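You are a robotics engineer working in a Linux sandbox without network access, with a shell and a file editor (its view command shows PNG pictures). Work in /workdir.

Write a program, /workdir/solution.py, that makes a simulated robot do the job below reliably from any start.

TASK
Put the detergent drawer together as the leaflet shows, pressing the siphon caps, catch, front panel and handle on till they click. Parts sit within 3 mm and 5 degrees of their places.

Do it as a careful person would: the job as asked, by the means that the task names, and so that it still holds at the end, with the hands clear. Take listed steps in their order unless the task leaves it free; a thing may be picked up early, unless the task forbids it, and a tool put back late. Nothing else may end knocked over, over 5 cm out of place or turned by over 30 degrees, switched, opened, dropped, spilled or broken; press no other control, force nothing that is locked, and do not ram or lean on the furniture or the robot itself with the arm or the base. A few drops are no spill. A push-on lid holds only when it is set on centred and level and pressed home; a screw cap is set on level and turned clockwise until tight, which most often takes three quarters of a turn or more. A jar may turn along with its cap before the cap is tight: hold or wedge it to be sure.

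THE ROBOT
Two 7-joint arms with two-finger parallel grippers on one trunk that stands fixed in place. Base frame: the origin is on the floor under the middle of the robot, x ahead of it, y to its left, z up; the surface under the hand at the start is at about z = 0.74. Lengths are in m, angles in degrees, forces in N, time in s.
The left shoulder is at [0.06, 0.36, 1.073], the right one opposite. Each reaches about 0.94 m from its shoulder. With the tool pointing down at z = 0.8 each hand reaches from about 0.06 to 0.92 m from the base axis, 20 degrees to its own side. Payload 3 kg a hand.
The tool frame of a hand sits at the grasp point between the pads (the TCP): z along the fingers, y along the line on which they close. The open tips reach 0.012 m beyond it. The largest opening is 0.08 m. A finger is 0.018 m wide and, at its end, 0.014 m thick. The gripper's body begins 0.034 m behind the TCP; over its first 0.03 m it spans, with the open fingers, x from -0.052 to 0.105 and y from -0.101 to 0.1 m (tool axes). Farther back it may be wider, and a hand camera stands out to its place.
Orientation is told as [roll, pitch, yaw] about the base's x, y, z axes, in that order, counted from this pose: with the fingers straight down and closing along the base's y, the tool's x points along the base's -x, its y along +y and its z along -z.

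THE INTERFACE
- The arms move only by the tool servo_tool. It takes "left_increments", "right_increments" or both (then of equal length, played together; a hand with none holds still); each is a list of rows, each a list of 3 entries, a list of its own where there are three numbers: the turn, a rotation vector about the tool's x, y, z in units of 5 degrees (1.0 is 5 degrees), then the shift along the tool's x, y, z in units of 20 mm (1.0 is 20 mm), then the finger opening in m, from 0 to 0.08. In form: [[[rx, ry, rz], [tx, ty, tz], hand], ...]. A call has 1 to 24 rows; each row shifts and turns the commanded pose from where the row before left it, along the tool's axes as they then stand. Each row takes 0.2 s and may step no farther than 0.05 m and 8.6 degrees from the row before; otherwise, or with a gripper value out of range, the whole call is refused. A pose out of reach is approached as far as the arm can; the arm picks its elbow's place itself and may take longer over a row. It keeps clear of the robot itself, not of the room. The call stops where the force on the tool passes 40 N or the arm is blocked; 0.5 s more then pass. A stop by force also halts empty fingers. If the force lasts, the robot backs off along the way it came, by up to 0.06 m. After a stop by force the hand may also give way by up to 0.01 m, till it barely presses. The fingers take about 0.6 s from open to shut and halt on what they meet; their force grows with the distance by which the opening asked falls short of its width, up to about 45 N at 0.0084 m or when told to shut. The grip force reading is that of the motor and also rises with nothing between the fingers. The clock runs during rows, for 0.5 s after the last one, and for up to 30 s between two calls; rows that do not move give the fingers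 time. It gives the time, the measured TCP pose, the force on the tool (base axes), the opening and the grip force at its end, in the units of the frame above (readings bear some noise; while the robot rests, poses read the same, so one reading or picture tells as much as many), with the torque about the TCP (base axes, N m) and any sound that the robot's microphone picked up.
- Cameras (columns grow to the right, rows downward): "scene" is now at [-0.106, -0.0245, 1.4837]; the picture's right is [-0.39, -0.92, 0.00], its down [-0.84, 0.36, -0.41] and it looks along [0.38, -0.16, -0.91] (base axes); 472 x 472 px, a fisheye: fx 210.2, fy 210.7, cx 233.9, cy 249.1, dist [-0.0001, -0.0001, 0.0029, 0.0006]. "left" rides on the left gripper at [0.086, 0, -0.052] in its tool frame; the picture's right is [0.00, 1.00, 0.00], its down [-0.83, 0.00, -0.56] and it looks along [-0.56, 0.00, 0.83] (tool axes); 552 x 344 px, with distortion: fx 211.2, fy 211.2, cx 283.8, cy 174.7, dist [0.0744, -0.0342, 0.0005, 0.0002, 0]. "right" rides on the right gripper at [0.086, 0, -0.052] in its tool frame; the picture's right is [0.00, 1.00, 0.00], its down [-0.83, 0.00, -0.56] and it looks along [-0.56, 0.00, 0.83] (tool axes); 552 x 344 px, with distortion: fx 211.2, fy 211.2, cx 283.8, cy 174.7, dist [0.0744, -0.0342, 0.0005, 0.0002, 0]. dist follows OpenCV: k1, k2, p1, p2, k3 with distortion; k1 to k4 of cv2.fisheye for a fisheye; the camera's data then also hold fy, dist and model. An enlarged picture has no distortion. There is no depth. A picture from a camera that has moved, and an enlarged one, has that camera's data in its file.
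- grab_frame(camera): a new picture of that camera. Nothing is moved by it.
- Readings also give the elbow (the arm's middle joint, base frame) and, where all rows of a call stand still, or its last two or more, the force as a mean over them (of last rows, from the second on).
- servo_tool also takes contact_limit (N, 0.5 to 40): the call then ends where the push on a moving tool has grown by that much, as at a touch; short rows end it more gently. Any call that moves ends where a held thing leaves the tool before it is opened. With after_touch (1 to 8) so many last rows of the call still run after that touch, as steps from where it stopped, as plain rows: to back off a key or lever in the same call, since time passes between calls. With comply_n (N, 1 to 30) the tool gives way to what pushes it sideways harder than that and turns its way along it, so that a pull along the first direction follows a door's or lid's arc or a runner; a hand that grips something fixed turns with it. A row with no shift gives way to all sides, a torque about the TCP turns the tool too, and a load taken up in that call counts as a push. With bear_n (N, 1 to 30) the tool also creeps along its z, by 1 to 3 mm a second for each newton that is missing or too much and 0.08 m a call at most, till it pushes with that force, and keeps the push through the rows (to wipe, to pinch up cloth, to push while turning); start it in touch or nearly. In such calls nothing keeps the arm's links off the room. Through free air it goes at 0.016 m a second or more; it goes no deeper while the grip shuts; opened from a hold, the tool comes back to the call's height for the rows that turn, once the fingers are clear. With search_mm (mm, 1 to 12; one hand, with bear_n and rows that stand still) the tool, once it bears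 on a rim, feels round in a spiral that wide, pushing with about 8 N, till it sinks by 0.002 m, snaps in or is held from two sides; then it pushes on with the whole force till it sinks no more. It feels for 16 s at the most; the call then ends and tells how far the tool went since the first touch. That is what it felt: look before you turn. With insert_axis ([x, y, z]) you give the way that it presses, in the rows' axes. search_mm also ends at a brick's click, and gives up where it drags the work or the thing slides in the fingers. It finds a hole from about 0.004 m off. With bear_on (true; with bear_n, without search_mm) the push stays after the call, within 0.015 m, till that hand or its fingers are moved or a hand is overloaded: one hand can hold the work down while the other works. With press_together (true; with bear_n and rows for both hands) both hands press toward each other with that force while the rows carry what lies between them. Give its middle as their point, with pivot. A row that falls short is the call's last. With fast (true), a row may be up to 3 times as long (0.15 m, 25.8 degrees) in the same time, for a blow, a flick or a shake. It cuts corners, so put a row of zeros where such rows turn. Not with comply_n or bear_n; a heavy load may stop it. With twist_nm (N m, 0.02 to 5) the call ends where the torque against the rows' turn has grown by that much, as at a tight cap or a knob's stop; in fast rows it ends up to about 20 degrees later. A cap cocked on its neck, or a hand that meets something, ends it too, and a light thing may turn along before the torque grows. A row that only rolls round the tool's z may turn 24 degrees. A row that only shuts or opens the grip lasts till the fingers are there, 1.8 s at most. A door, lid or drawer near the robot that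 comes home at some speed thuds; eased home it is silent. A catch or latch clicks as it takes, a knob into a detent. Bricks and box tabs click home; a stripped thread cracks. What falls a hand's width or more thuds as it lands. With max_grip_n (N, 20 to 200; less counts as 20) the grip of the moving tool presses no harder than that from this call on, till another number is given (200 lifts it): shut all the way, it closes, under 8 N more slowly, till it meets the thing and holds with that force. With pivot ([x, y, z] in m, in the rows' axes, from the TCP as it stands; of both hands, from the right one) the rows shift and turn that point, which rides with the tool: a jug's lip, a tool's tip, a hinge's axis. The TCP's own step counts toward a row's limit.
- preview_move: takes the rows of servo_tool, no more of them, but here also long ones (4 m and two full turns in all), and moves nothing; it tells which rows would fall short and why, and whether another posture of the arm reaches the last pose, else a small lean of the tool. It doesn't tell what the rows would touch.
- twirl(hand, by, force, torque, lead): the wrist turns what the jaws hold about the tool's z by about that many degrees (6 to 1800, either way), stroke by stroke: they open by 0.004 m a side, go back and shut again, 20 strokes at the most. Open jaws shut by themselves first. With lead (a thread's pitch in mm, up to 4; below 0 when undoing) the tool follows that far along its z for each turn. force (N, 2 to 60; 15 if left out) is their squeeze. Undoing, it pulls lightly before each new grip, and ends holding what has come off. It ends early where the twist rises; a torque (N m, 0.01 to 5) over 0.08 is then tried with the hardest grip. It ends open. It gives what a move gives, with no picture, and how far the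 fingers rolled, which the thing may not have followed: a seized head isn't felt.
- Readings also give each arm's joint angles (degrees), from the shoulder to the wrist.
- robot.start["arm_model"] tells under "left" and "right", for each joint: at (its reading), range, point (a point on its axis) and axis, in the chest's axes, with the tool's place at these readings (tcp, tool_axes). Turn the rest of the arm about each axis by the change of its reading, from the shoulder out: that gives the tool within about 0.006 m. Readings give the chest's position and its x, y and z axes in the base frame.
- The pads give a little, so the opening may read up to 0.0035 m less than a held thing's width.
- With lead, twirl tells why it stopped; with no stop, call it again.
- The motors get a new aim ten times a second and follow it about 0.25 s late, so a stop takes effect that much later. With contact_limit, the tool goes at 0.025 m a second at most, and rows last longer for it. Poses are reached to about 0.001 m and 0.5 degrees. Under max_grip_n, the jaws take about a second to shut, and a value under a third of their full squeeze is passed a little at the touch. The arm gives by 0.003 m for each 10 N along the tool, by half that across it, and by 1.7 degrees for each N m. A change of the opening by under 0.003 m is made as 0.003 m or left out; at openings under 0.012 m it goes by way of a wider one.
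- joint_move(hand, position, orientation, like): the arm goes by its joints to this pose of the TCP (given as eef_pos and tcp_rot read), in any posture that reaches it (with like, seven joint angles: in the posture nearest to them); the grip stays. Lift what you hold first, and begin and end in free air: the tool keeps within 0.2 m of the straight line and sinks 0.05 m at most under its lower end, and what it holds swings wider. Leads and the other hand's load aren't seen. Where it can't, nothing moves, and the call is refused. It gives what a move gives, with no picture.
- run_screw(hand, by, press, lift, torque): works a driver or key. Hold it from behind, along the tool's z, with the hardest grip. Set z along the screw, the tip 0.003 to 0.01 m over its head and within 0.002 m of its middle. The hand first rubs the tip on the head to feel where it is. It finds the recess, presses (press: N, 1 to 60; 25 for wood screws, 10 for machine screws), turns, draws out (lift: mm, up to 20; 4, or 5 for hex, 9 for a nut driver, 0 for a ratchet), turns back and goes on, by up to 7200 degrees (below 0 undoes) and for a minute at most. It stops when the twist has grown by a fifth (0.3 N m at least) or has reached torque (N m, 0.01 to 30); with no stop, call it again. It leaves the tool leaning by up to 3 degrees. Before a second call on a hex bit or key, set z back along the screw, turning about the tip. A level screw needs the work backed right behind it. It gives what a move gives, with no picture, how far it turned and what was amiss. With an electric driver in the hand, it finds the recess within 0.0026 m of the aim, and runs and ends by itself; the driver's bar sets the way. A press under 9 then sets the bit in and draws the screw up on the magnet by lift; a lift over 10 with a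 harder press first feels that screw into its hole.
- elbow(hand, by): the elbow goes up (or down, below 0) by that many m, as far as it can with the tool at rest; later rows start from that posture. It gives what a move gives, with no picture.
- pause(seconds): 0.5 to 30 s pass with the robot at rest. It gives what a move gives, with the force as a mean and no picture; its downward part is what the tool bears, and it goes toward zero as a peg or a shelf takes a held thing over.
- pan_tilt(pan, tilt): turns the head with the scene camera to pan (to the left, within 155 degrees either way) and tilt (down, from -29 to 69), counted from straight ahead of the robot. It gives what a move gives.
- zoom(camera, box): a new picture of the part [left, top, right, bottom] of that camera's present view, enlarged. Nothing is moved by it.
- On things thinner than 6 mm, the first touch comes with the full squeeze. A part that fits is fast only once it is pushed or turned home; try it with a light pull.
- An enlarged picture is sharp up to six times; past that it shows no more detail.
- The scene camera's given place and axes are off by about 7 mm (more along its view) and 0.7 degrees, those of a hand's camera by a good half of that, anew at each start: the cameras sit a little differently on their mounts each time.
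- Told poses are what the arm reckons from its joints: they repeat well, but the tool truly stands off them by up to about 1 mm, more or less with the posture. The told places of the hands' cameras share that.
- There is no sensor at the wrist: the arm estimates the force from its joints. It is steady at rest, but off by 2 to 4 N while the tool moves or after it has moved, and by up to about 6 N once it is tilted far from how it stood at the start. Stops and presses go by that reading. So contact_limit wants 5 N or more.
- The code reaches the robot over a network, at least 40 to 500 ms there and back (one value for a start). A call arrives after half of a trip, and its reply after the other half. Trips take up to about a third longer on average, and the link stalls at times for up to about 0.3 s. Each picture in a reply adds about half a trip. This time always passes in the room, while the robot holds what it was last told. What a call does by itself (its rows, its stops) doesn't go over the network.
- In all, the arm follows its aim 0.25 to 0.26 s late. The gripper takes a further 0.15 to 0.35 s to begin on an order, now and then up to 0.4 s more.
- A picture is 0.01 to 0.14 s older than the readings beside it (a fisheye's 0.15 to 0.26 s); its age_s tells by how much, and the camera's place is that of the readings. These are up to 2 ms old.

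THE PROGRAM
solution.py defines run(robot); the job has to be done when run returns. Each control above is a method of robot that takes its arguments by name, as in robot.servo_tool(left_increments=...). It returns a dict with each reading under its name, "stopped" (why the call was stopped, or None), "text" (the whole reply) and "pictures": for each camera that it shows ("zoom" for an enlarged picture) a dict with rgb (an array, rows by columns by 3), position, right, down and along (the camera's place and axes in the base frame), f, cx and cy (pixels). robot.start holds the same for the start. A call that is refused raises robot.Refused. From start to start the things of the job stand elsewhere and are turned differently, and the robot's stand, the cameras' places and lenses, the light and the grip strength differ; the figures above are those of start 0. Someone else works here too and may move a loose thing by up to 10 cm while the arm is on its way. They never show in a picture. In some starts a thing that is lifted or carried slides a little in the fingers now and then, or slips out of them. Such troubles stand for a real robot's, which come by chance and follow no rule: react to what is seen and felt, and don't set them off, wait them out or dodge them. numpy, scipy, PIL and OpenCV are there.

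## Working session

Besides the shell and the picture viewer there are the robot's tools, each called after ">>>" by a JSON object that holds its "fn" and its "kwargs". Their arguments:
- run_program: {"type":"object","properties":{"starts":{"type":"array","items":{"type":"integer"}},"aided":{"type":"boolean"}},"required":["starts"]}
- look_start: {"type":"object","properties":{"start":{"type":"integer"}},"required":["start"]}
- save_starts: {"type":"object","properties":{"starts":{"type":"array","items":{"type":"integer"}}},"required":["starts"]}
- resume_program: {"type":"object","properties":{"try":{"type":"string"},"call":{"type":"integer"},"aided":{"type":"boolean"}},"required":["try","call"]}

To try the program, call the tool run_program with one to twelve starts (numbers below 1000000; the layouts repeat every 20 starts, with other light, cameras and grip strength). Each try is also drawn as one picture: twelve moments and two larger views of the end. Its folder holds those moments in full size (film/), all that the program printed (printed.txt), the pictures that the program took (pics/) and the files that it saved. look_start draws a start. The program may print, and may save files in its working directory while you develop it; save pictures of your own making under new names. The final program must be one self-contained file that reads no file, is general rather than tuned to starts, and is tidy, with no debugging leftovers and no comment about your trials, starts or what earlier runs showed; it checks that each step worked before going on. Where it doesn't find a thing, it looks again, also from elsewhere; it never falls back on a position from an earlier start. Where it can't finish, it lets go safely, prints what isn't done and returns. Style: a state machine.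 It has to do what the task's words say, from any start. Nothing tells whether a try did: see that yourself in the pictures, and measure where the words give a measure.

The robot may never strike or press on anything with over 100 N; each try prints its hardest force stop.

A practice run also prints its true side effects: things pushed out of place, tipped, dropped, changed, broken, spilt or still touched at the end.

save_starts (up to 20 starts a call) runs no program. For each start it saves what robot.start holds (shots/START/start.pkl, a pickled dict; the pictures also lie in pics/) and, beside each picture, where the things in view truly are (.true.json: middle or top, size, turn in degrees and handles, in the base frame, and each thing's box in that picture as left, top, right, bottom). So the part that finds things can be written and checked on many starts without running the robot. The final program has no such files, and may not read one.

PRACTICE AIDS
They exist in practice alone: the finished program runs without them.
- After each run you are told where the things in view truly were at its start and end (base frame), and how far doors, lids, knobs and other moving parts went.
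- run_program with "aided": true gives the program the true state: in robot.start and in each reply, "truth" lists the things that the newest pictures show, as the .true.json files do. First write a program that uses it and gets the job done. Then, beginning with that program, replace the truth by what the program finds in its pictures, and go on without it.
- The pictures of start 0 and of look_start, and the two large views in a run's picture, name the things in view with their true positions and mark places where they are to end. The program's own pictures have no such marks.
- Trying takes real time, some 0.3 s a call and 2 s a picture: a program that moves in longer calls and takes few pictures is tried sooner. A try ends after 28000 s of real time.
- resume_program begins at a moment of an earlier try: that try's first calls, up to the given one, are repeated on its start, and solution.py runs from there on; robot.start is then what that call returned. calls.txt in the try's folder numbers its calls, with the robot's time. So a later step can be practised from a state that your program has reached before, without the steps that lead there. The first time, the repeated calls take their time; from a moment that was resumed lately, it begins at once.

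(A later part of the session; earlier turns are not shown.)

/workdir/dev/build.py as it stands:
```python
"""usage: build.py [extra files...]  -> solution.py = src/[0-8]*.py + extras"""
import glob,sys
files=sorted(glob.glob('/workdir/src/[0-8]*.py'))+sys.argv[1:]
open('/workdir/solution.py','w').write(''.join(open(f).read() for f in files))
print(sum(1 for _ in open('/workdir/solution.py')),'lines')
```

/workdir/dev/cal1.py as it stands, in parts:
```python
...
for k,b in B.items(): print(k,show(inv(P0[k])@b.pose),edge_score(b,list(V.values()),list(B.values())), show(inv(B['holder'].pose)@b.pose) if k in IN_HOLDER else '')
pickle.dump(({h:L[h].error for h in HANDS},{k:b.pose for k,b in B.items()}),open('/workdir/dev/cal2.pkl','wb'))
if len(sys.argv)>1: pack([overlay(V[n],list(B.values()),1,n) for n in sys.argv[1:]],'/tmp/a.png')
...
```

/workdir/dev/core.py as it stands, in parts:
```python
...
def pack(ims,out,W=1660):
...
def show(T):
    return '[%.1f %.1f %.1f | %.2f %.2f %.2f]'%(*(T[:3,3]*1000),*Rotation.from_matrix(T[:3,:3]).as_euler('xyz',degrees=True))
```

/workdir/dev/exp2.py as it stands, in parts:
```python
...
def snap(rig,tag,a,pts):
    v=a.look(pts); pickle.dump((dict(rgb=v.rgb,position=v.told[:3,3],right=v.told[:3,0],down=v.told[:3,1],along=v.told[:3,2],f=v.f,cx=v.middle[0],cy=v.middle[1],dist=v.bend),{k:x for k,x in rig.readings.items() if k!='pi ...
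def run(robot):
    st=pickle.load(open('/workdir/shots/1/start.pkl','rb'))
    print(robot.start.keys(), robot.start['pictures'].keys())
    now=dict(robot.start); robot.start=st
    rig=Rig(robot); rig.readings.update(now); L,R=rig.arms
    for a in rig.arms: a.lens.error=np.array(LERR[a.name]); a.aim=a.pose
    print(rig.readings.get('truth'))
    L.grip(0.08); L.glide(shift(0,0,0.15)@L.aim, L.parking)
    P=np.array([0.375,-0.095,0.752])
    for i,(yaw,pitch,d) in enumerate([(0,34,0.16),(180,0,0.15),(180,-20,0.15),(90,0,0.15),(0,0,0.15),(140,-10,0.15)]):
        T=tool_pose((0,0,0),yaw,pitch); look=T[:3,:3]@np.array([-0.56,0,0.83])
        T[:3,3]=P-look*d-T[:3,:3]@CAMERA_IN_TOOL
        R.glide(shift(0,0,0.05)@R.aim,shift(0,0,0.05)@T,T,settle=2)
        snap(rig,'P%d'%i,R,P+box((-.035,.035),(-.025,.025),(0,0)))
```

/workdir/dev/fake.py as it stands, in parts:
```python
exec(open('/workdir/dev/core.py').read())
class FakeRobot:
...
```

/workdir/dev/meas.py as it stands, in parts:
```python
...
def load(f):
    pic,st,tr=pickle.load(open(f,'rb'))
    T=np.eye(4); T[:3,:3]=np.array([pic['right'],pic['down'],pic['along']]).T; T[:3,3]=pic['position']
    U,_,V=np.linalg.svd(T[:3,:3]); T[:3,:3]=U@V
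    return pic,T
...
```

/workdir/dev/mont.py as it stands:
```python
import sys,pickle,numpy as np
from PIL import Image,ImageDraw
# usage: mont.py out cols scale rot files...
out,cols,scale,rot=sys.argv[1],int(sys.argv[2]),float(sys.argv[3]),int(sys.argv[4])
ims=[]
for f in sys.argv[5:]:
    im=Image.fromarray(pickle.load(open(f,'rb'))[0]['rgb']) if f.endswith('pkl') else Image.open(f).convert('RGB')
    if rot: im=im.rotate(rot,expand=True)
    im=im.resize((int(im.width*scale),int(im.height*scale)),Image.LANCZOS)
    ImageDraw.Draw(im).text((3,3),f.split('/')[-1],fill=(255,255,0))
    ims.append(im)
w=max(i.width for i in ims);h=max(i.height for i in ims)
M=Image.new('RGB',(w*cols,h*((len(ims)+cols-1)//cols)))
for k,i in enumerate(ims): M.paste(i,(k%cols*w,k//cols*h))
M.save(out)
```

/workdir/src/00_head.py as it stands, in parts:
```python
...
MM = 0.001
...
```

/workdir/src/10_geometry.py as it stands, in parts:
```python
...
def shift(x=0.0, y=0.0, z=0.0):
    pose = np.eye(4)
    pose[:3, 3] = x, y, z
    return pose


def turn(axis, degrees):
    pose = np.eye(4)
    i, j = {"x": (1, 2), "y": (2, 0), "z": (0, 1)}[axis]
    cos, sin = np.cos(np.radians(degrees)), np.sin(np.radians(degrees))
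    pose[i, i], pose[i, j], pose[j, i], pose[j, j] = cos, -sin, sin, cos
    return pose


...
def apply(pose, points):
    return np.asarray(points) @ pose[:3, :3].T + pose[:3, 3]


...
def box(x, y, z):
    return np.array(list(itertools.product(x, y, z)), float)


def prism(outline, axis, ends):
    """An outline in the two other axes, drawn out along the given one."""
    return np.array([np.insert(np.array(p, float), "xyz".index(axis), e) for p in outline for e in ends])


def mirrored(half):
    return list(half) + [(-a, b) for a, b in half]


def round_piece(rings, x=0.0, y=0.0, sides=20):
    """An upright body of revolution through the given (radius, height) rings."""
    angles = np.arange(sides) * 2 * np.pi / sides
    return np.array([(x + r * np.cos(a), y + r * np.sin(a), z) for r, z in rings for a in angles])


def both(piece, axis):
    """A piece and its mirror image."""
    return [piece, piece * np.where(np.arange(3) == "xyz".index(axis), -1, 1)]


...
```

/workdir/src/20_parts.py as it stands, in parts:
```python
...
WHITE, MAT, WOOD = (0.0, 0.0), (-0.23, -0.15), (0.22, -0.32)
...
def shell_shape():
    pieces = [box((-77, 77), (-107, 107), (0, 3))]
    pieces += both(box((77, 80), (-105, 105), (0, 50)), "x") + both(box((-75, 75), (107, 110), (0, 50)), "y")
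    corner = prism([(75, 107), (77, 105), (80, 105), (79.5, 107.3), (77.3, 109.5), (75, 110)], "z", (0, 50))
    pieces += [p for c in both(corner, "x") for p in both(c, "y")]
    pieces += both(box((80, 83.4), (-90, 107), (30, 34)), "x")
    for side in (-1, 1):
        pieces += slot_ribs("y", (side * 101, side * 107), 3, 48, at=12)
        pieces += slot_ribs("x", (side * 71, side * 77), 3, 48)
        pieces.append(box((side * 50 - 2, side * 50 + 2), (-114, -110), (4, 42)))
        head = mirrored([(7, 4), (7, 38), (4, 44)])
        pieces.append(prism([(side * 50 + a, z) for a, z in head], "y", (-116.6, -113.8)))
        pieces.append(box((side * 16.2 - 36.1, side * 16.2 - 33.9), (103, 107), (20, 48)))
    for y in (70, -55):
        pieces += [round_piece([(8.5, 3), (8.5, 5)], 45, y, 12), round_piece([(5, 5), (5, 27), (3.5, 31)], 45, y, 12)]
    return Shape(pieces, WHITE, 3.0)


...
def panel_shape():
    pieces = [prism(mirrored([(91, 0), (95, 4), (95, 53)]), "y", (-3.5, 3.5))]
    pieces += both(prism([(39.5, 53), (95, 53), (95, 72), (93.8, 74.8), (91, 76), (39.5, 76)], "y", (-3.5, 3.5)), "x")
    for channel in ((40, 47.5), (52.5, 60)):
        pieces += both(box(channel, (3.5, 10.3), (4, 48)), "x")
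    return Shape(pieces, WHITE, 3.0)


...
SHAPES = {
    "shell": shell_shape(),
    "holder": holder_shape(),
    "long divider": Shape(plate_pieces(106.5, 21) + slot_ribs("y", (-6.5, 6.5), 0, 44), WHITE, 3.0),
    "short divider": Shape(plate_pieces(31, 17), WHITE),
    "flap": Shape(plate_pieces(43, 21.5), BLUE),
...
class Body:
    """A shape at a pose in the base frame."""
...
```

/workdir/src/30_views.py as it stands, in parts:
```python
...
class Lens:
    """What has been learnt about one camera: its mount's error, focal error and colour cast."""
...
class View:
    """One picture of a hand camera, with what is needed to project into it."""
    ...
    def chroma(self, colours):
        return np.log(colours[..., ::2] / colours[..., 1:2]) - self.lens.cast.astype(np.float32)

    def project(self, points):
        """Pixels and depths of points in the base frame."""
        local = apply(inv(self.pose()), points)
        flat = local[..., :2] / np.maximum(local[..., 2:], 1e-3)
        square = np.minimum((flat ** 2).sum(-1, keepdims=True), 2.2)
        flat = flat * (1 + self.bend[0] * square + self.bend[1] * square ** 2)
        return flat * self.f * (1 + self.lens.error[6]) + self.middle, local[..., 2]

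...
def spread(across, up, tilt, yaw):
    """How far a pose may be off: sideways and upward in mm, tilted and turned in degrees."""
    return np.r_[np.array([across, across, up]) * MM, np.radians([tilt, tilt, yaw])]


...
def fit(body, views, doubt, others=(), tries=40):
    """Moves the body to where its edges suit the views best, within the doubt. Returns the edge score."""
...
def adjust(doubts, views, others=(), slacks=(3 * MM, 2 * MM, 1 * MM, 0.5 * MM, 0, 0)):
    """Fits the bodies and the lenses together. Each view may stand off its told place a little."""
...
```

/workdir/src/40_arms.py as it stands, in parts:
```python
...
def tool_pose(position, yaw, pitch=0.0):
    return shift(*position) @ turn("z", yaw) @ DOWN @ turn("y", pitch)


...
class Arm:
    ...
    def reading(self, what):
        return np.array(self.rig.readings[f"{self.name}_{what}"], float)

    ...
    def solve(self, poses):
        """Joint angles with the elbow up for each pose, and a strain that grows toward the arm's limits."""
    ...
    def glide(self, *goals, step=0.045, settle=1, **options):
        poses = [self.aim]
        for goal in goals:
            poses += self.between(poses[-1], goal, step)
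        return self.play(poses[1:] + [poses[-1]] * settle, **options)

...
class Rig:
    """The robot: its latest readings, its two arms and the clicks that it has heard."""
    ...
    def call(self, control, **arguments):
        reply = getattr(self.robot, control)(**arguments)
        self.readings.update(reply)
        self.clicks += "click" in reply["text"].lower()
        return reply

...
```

View /tmp/a.png

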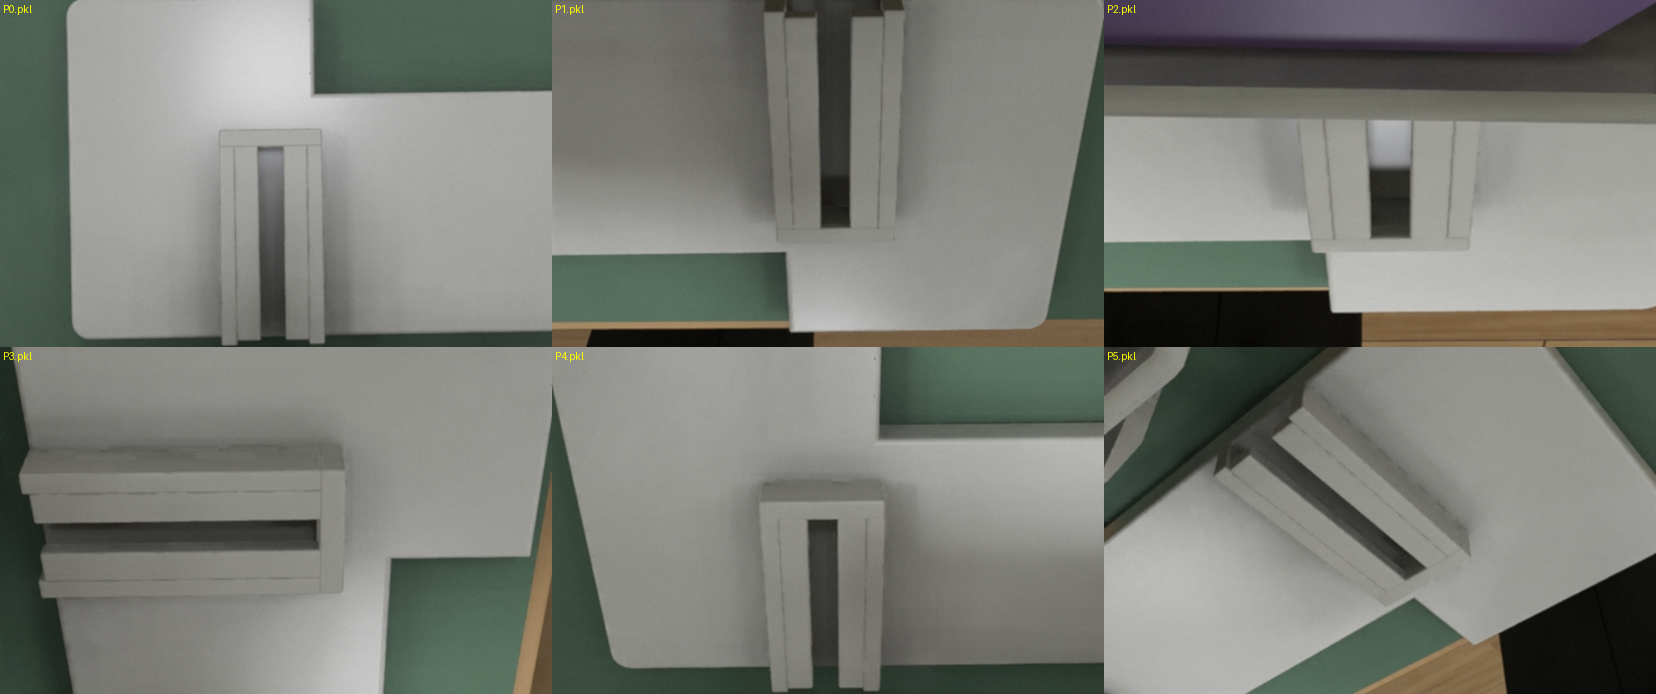

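```bash
cd /workdir && cat > /tmp/m.py <<'E'
exec(open('/workdir/dev/core.py').read())
LE,B=pickle.load(open('/workdir/dev/cal2.pkl','rb'))
lens=Lens(LE['right'].copy())
V=[View(pickle.load(open(f'/workdir/runs/008_start1/P{i}.pkl','rb'))[0],lens) for i in range(6)]
st=pickle.load(open('/workdir/shots/1/start.pkl','rb'))
v=View(st['pictures']['right'],lens); c=v.chroma(v.smooth); m=(c[...,0]<-0.12)&(c[...,1]<0); lens.cast=np.median(c[m],0)-MAT
T=shift(0.373+0.038,-0.0455,0.7435)@turn('z',-89)@turn('x',90)
b=Body(SHAPES['panel'],T)
t=time.time();print(fit(b,[V[i] for i in (0,1,3,4,5)],spread(1.5,.3,.3,1)),time.time()-t,show(b.pose))
adjust({b:spread(1.5,.1,.1,1)},[V[i] for i in (0,1,3,4,5)],slacks=(.001,.0005,0,0))
print(show(b.pose))
def rect(v,O,axes,c,ur,vr,res=0.06,grid=2):
    u=np.arange(ur[0],ur[1],res); w=np.arange(vr[1],vr[0],-res); U,W=np.meshgrid(u,w)
    P=np.full(U.shape+(3,),float(c)); P[...,'xyz'.index(axes[0])]=U; P[...,'xyz'.index(axes[1])]=W
    uv=v.project(apply(O,P*MM))[0].astype(np.float32)
    im=cv2.remap(v.rgb,uv[...,0],uv[...,1],cv2.INTER_CUBIC); im=np.clip(im*(235./np.percentile(im,99.5)),0,255).astype(np.uint8); o=im.copy()
    for a in range(int(np.ceil(ur[0]/grid))*grid,int(ur[1]),grid):
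        x=int(round((a-ur[0])/res)); cv2.line(o,(x,0),(x,o.shape[0]),(255,0,0),1); cv2.putText(im,str(a),(x-6,im.shape[0]-3),0,0.35,(0,0,255),1)
    for a in range(int(np.ceil(vr[0]/grid))*grid,int(vr[1]),grid):
        y=int(round((vr[1]-a)/res)); cv2.line(o,(0,y),(o.shape[1],y),(255,0,0),1); cv2.putText(im,str(a),(1,y+3),0,0.35,(0,0,255),1)
    return cv2.addWeighted(im,0.8,o,0.2,0)
pack([rect(V[0],b.pose,'xz',10.3,(36,64),(-3,52),0.07),rect(V[3],b.pose,'xz',10.3,(36,64),(-3,52),0.07),rect(V[5],b.pose,'xy',0,(36,64),(-6,14),0.05),rect(V[3],b.pose,'zy',60.3,(-4,52),(-2,14),0.06),rect(V[4],b.pose,'xy',47,(36,64),(-2,14),0.05)],'/tmp/a.png')
E
python3 /tmp/m.py
```

```text
0.48123702500883264 0.08169245719909668 [410.2 -45.5 743.5 | 90.43 0.40 -88.90]
[410.3 -45.5 743.6 | 90.49 0.41 -89.01]
```

View /tmp/a.png

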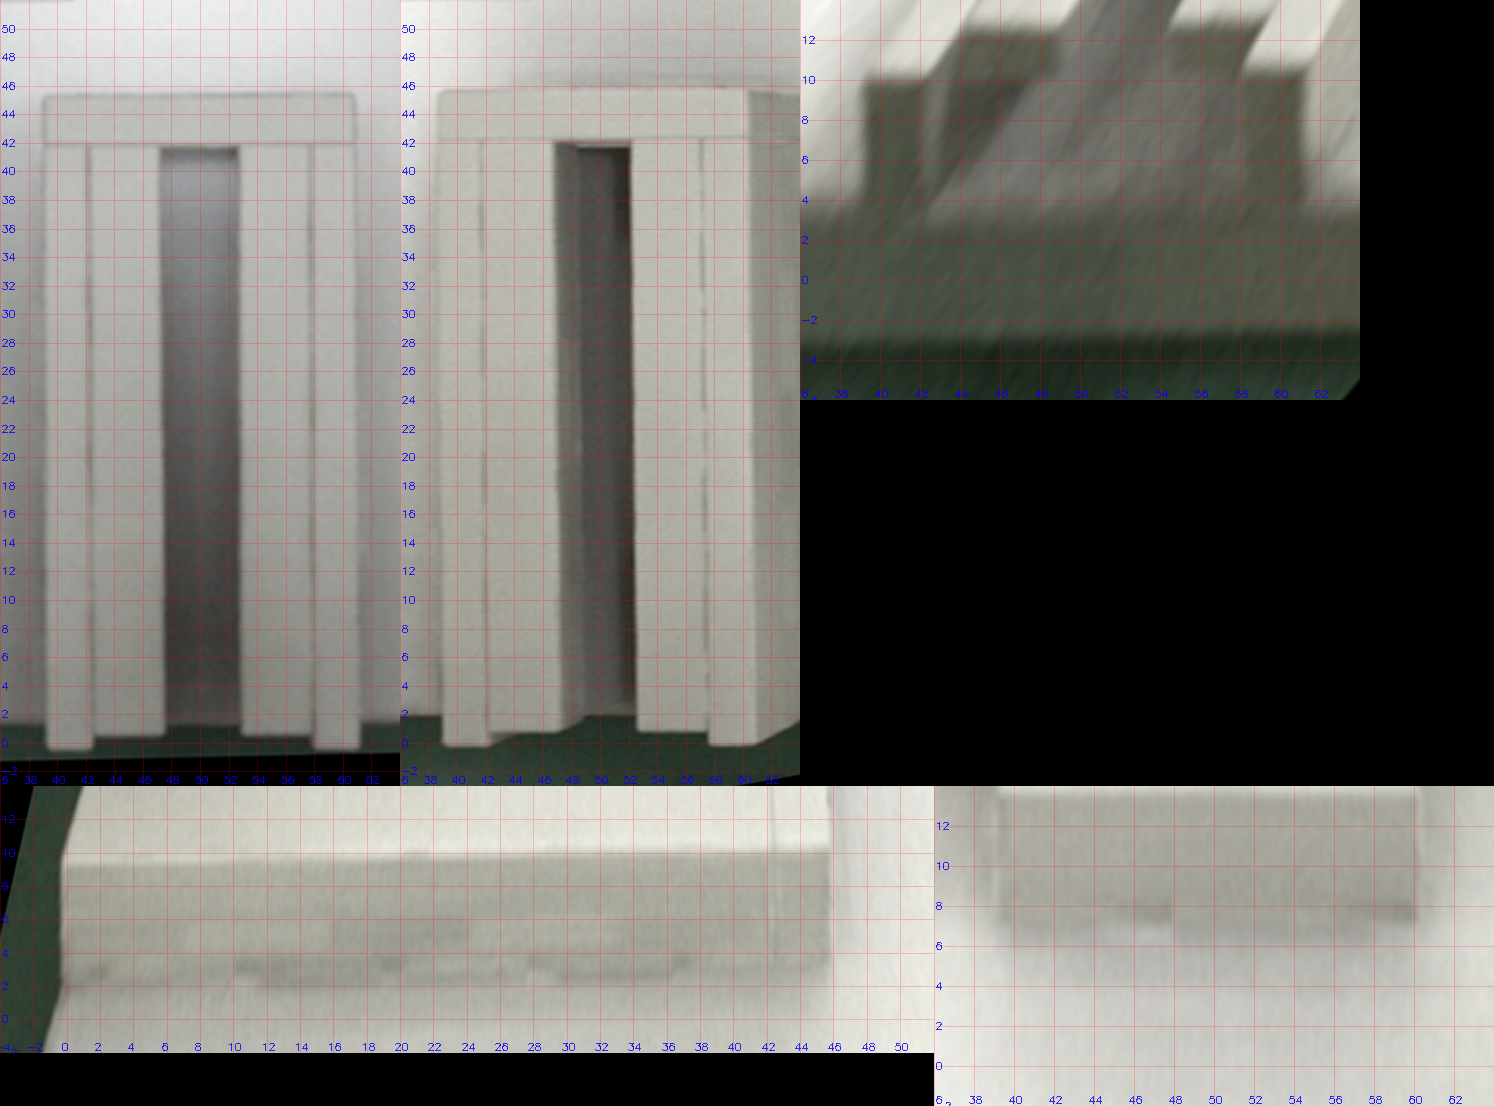

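```bash
cd /workdir && python3 dev/mont.py /tmp/a.png 3 1 0 runs/005_start1/S_t[0-6].pkl runs/005_start1/S_front.pkl runs/005_start1/H[0-3].pkl
```

```text
(no output)
```

View /tmp/a.png

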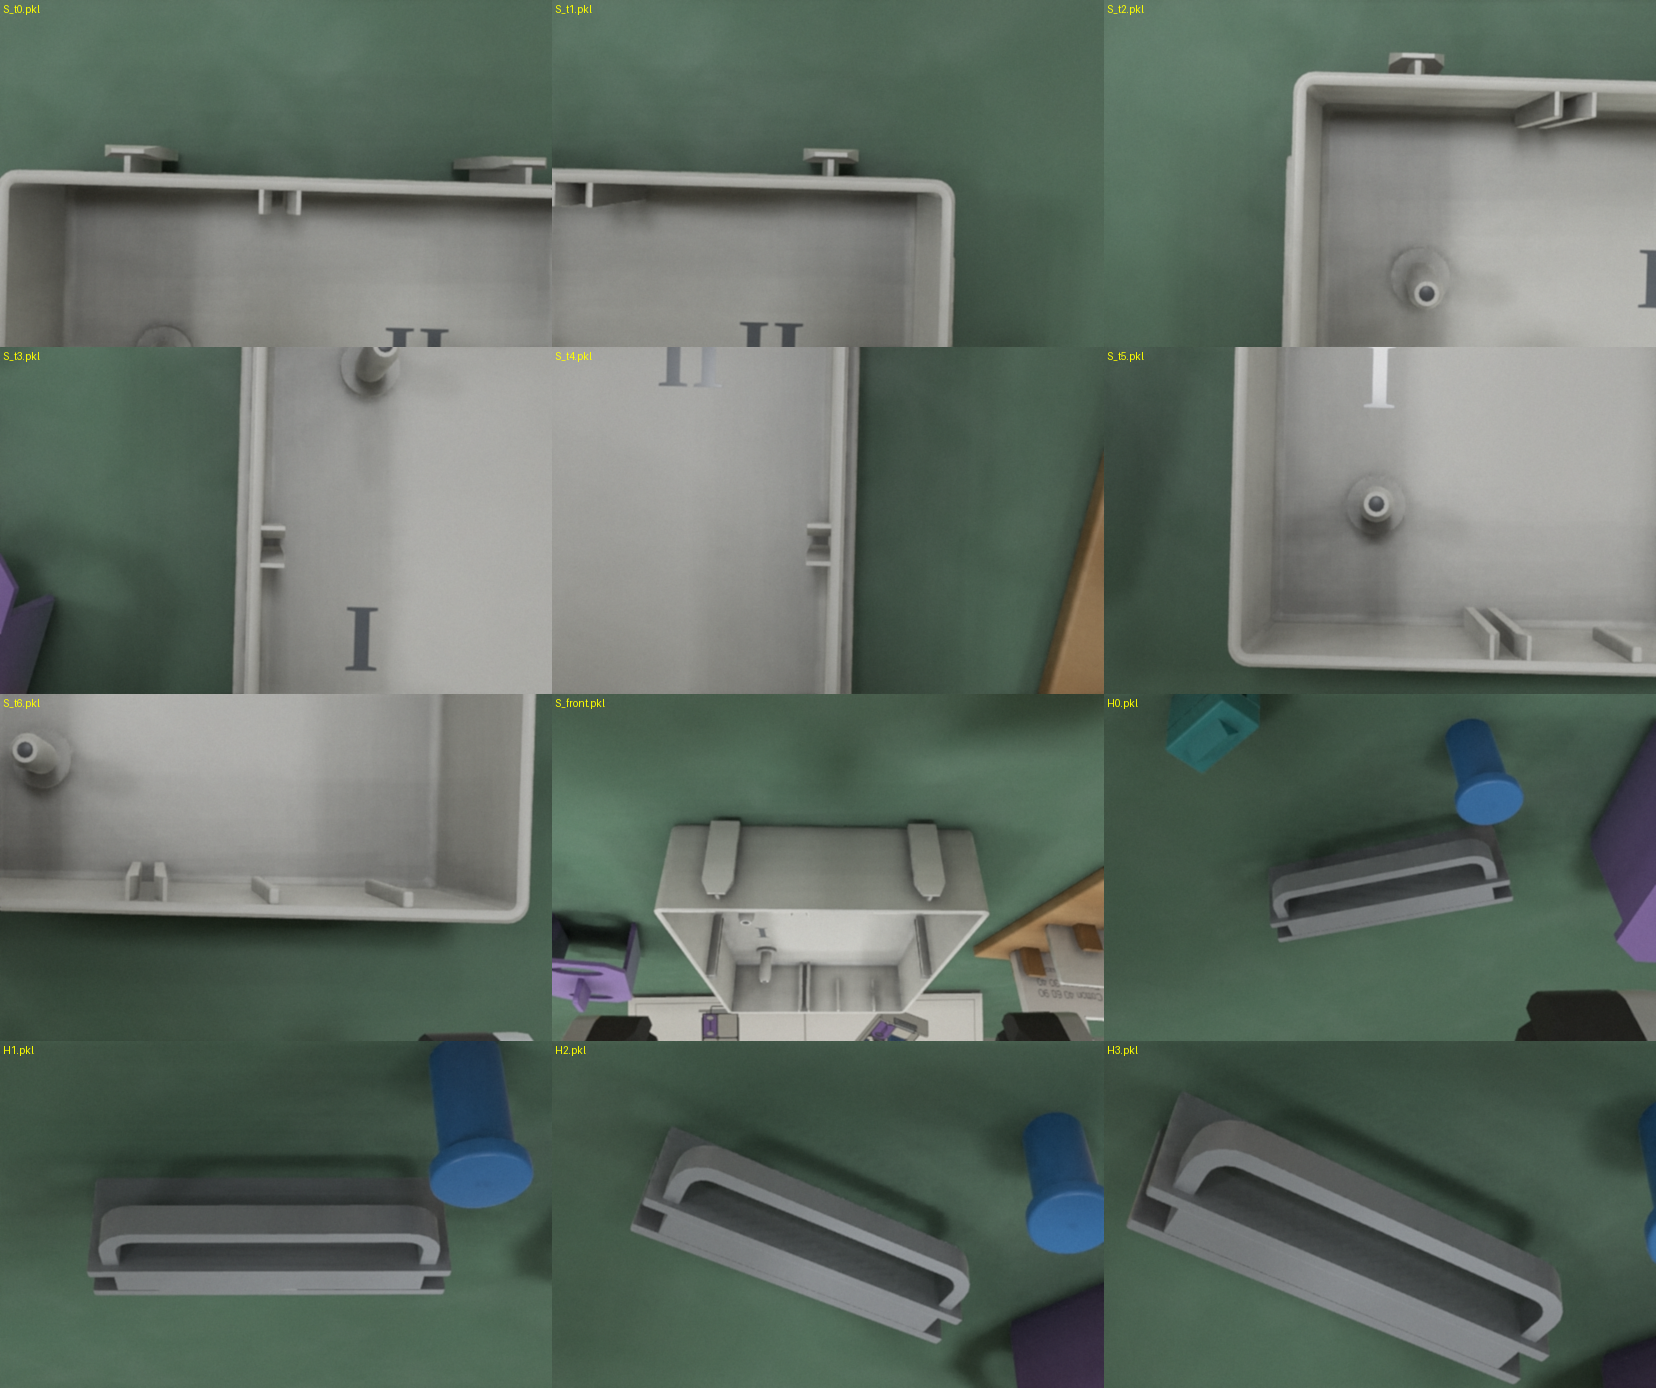

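```bash
cd /workdir && python3 - <<'E'
import re
p='src/20_parts.py'; s=open(p).read()
s=s.replace("""    for channel in ((40, 47.5), (52.5, 60)):
        pieces += both(box(channel, (3.5, 10.3), (4, 48)), "x")
""","""    for channel in ((39.3, 47.4), (52.6, 60.7)):
        pieces += both(box(channel, (3.5, 10.6), (0, 42)), "x")
    pieces += both(box((39.3, 60.7), (3.5, 10.6), (42, 45.5)), "x")
""")
s=s.replace("prism(mirrored([(91, 0), (95, 4), (95, 53)])","prism(mirrored([(91, 0), (93.8, 1.2), (95, 4), (95, 53)])")
s=s.replace("box((-77, 77), (-107, 107), (0, 3))","box((-77, 77), (-107, 107), (0, 4))")
s=s.replace("(side * 101, side * 107), 3, 48, at=12)","(side * 101, side * 107), 4, 48, at=12)").replace("(side * 71, side * 77), 3, 48)","(side * 71, side * 77), 4, 48)")
s=s.replace("round_piece([(8.5, 3), (8.5, 5)], 45, y, 12), round_piece([(5, 5), (5, 27), (3.5, 31)], 45, y, 12)","round_piece([(8.5, 4), (8.5, 6)], 45, y, 12), round_piece([(5, 6), (5, 27), (3.5, 31)], 45, y, 12)")
open(p,'w').write(s)
E
cat > dev/exp3.py <<'E'

import pickle
def run(robot):
    rig=Rig(robot); L,R=rig.arms
    out=[]
    for k,(x,y,z,yaw,pitch) in enumerate([(0.62,0.22,1.08,0,25),(0.70,0.28,1.08,-70,15)]):
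        for a in rig.arms:
            T=tool_pose((x,y*a.side,z),yaw*a.side,pitch)
            print(a.name,a.solve(T),a.glide(T,settle=2),a.reading('joint angles'))
        for a in rig.arms:
            r=rig.call('grab_frame',camera=a.name)
            out.append((a.name,r['pictures'][a.name],[(b.pose,b.width) for b in rig.arms],r.get('truth')))
    pickle.dump(out,open('survey.pkl','wb'))
E
python3 dev/build.py dev/exp3.py
```

```text
754 lines
```

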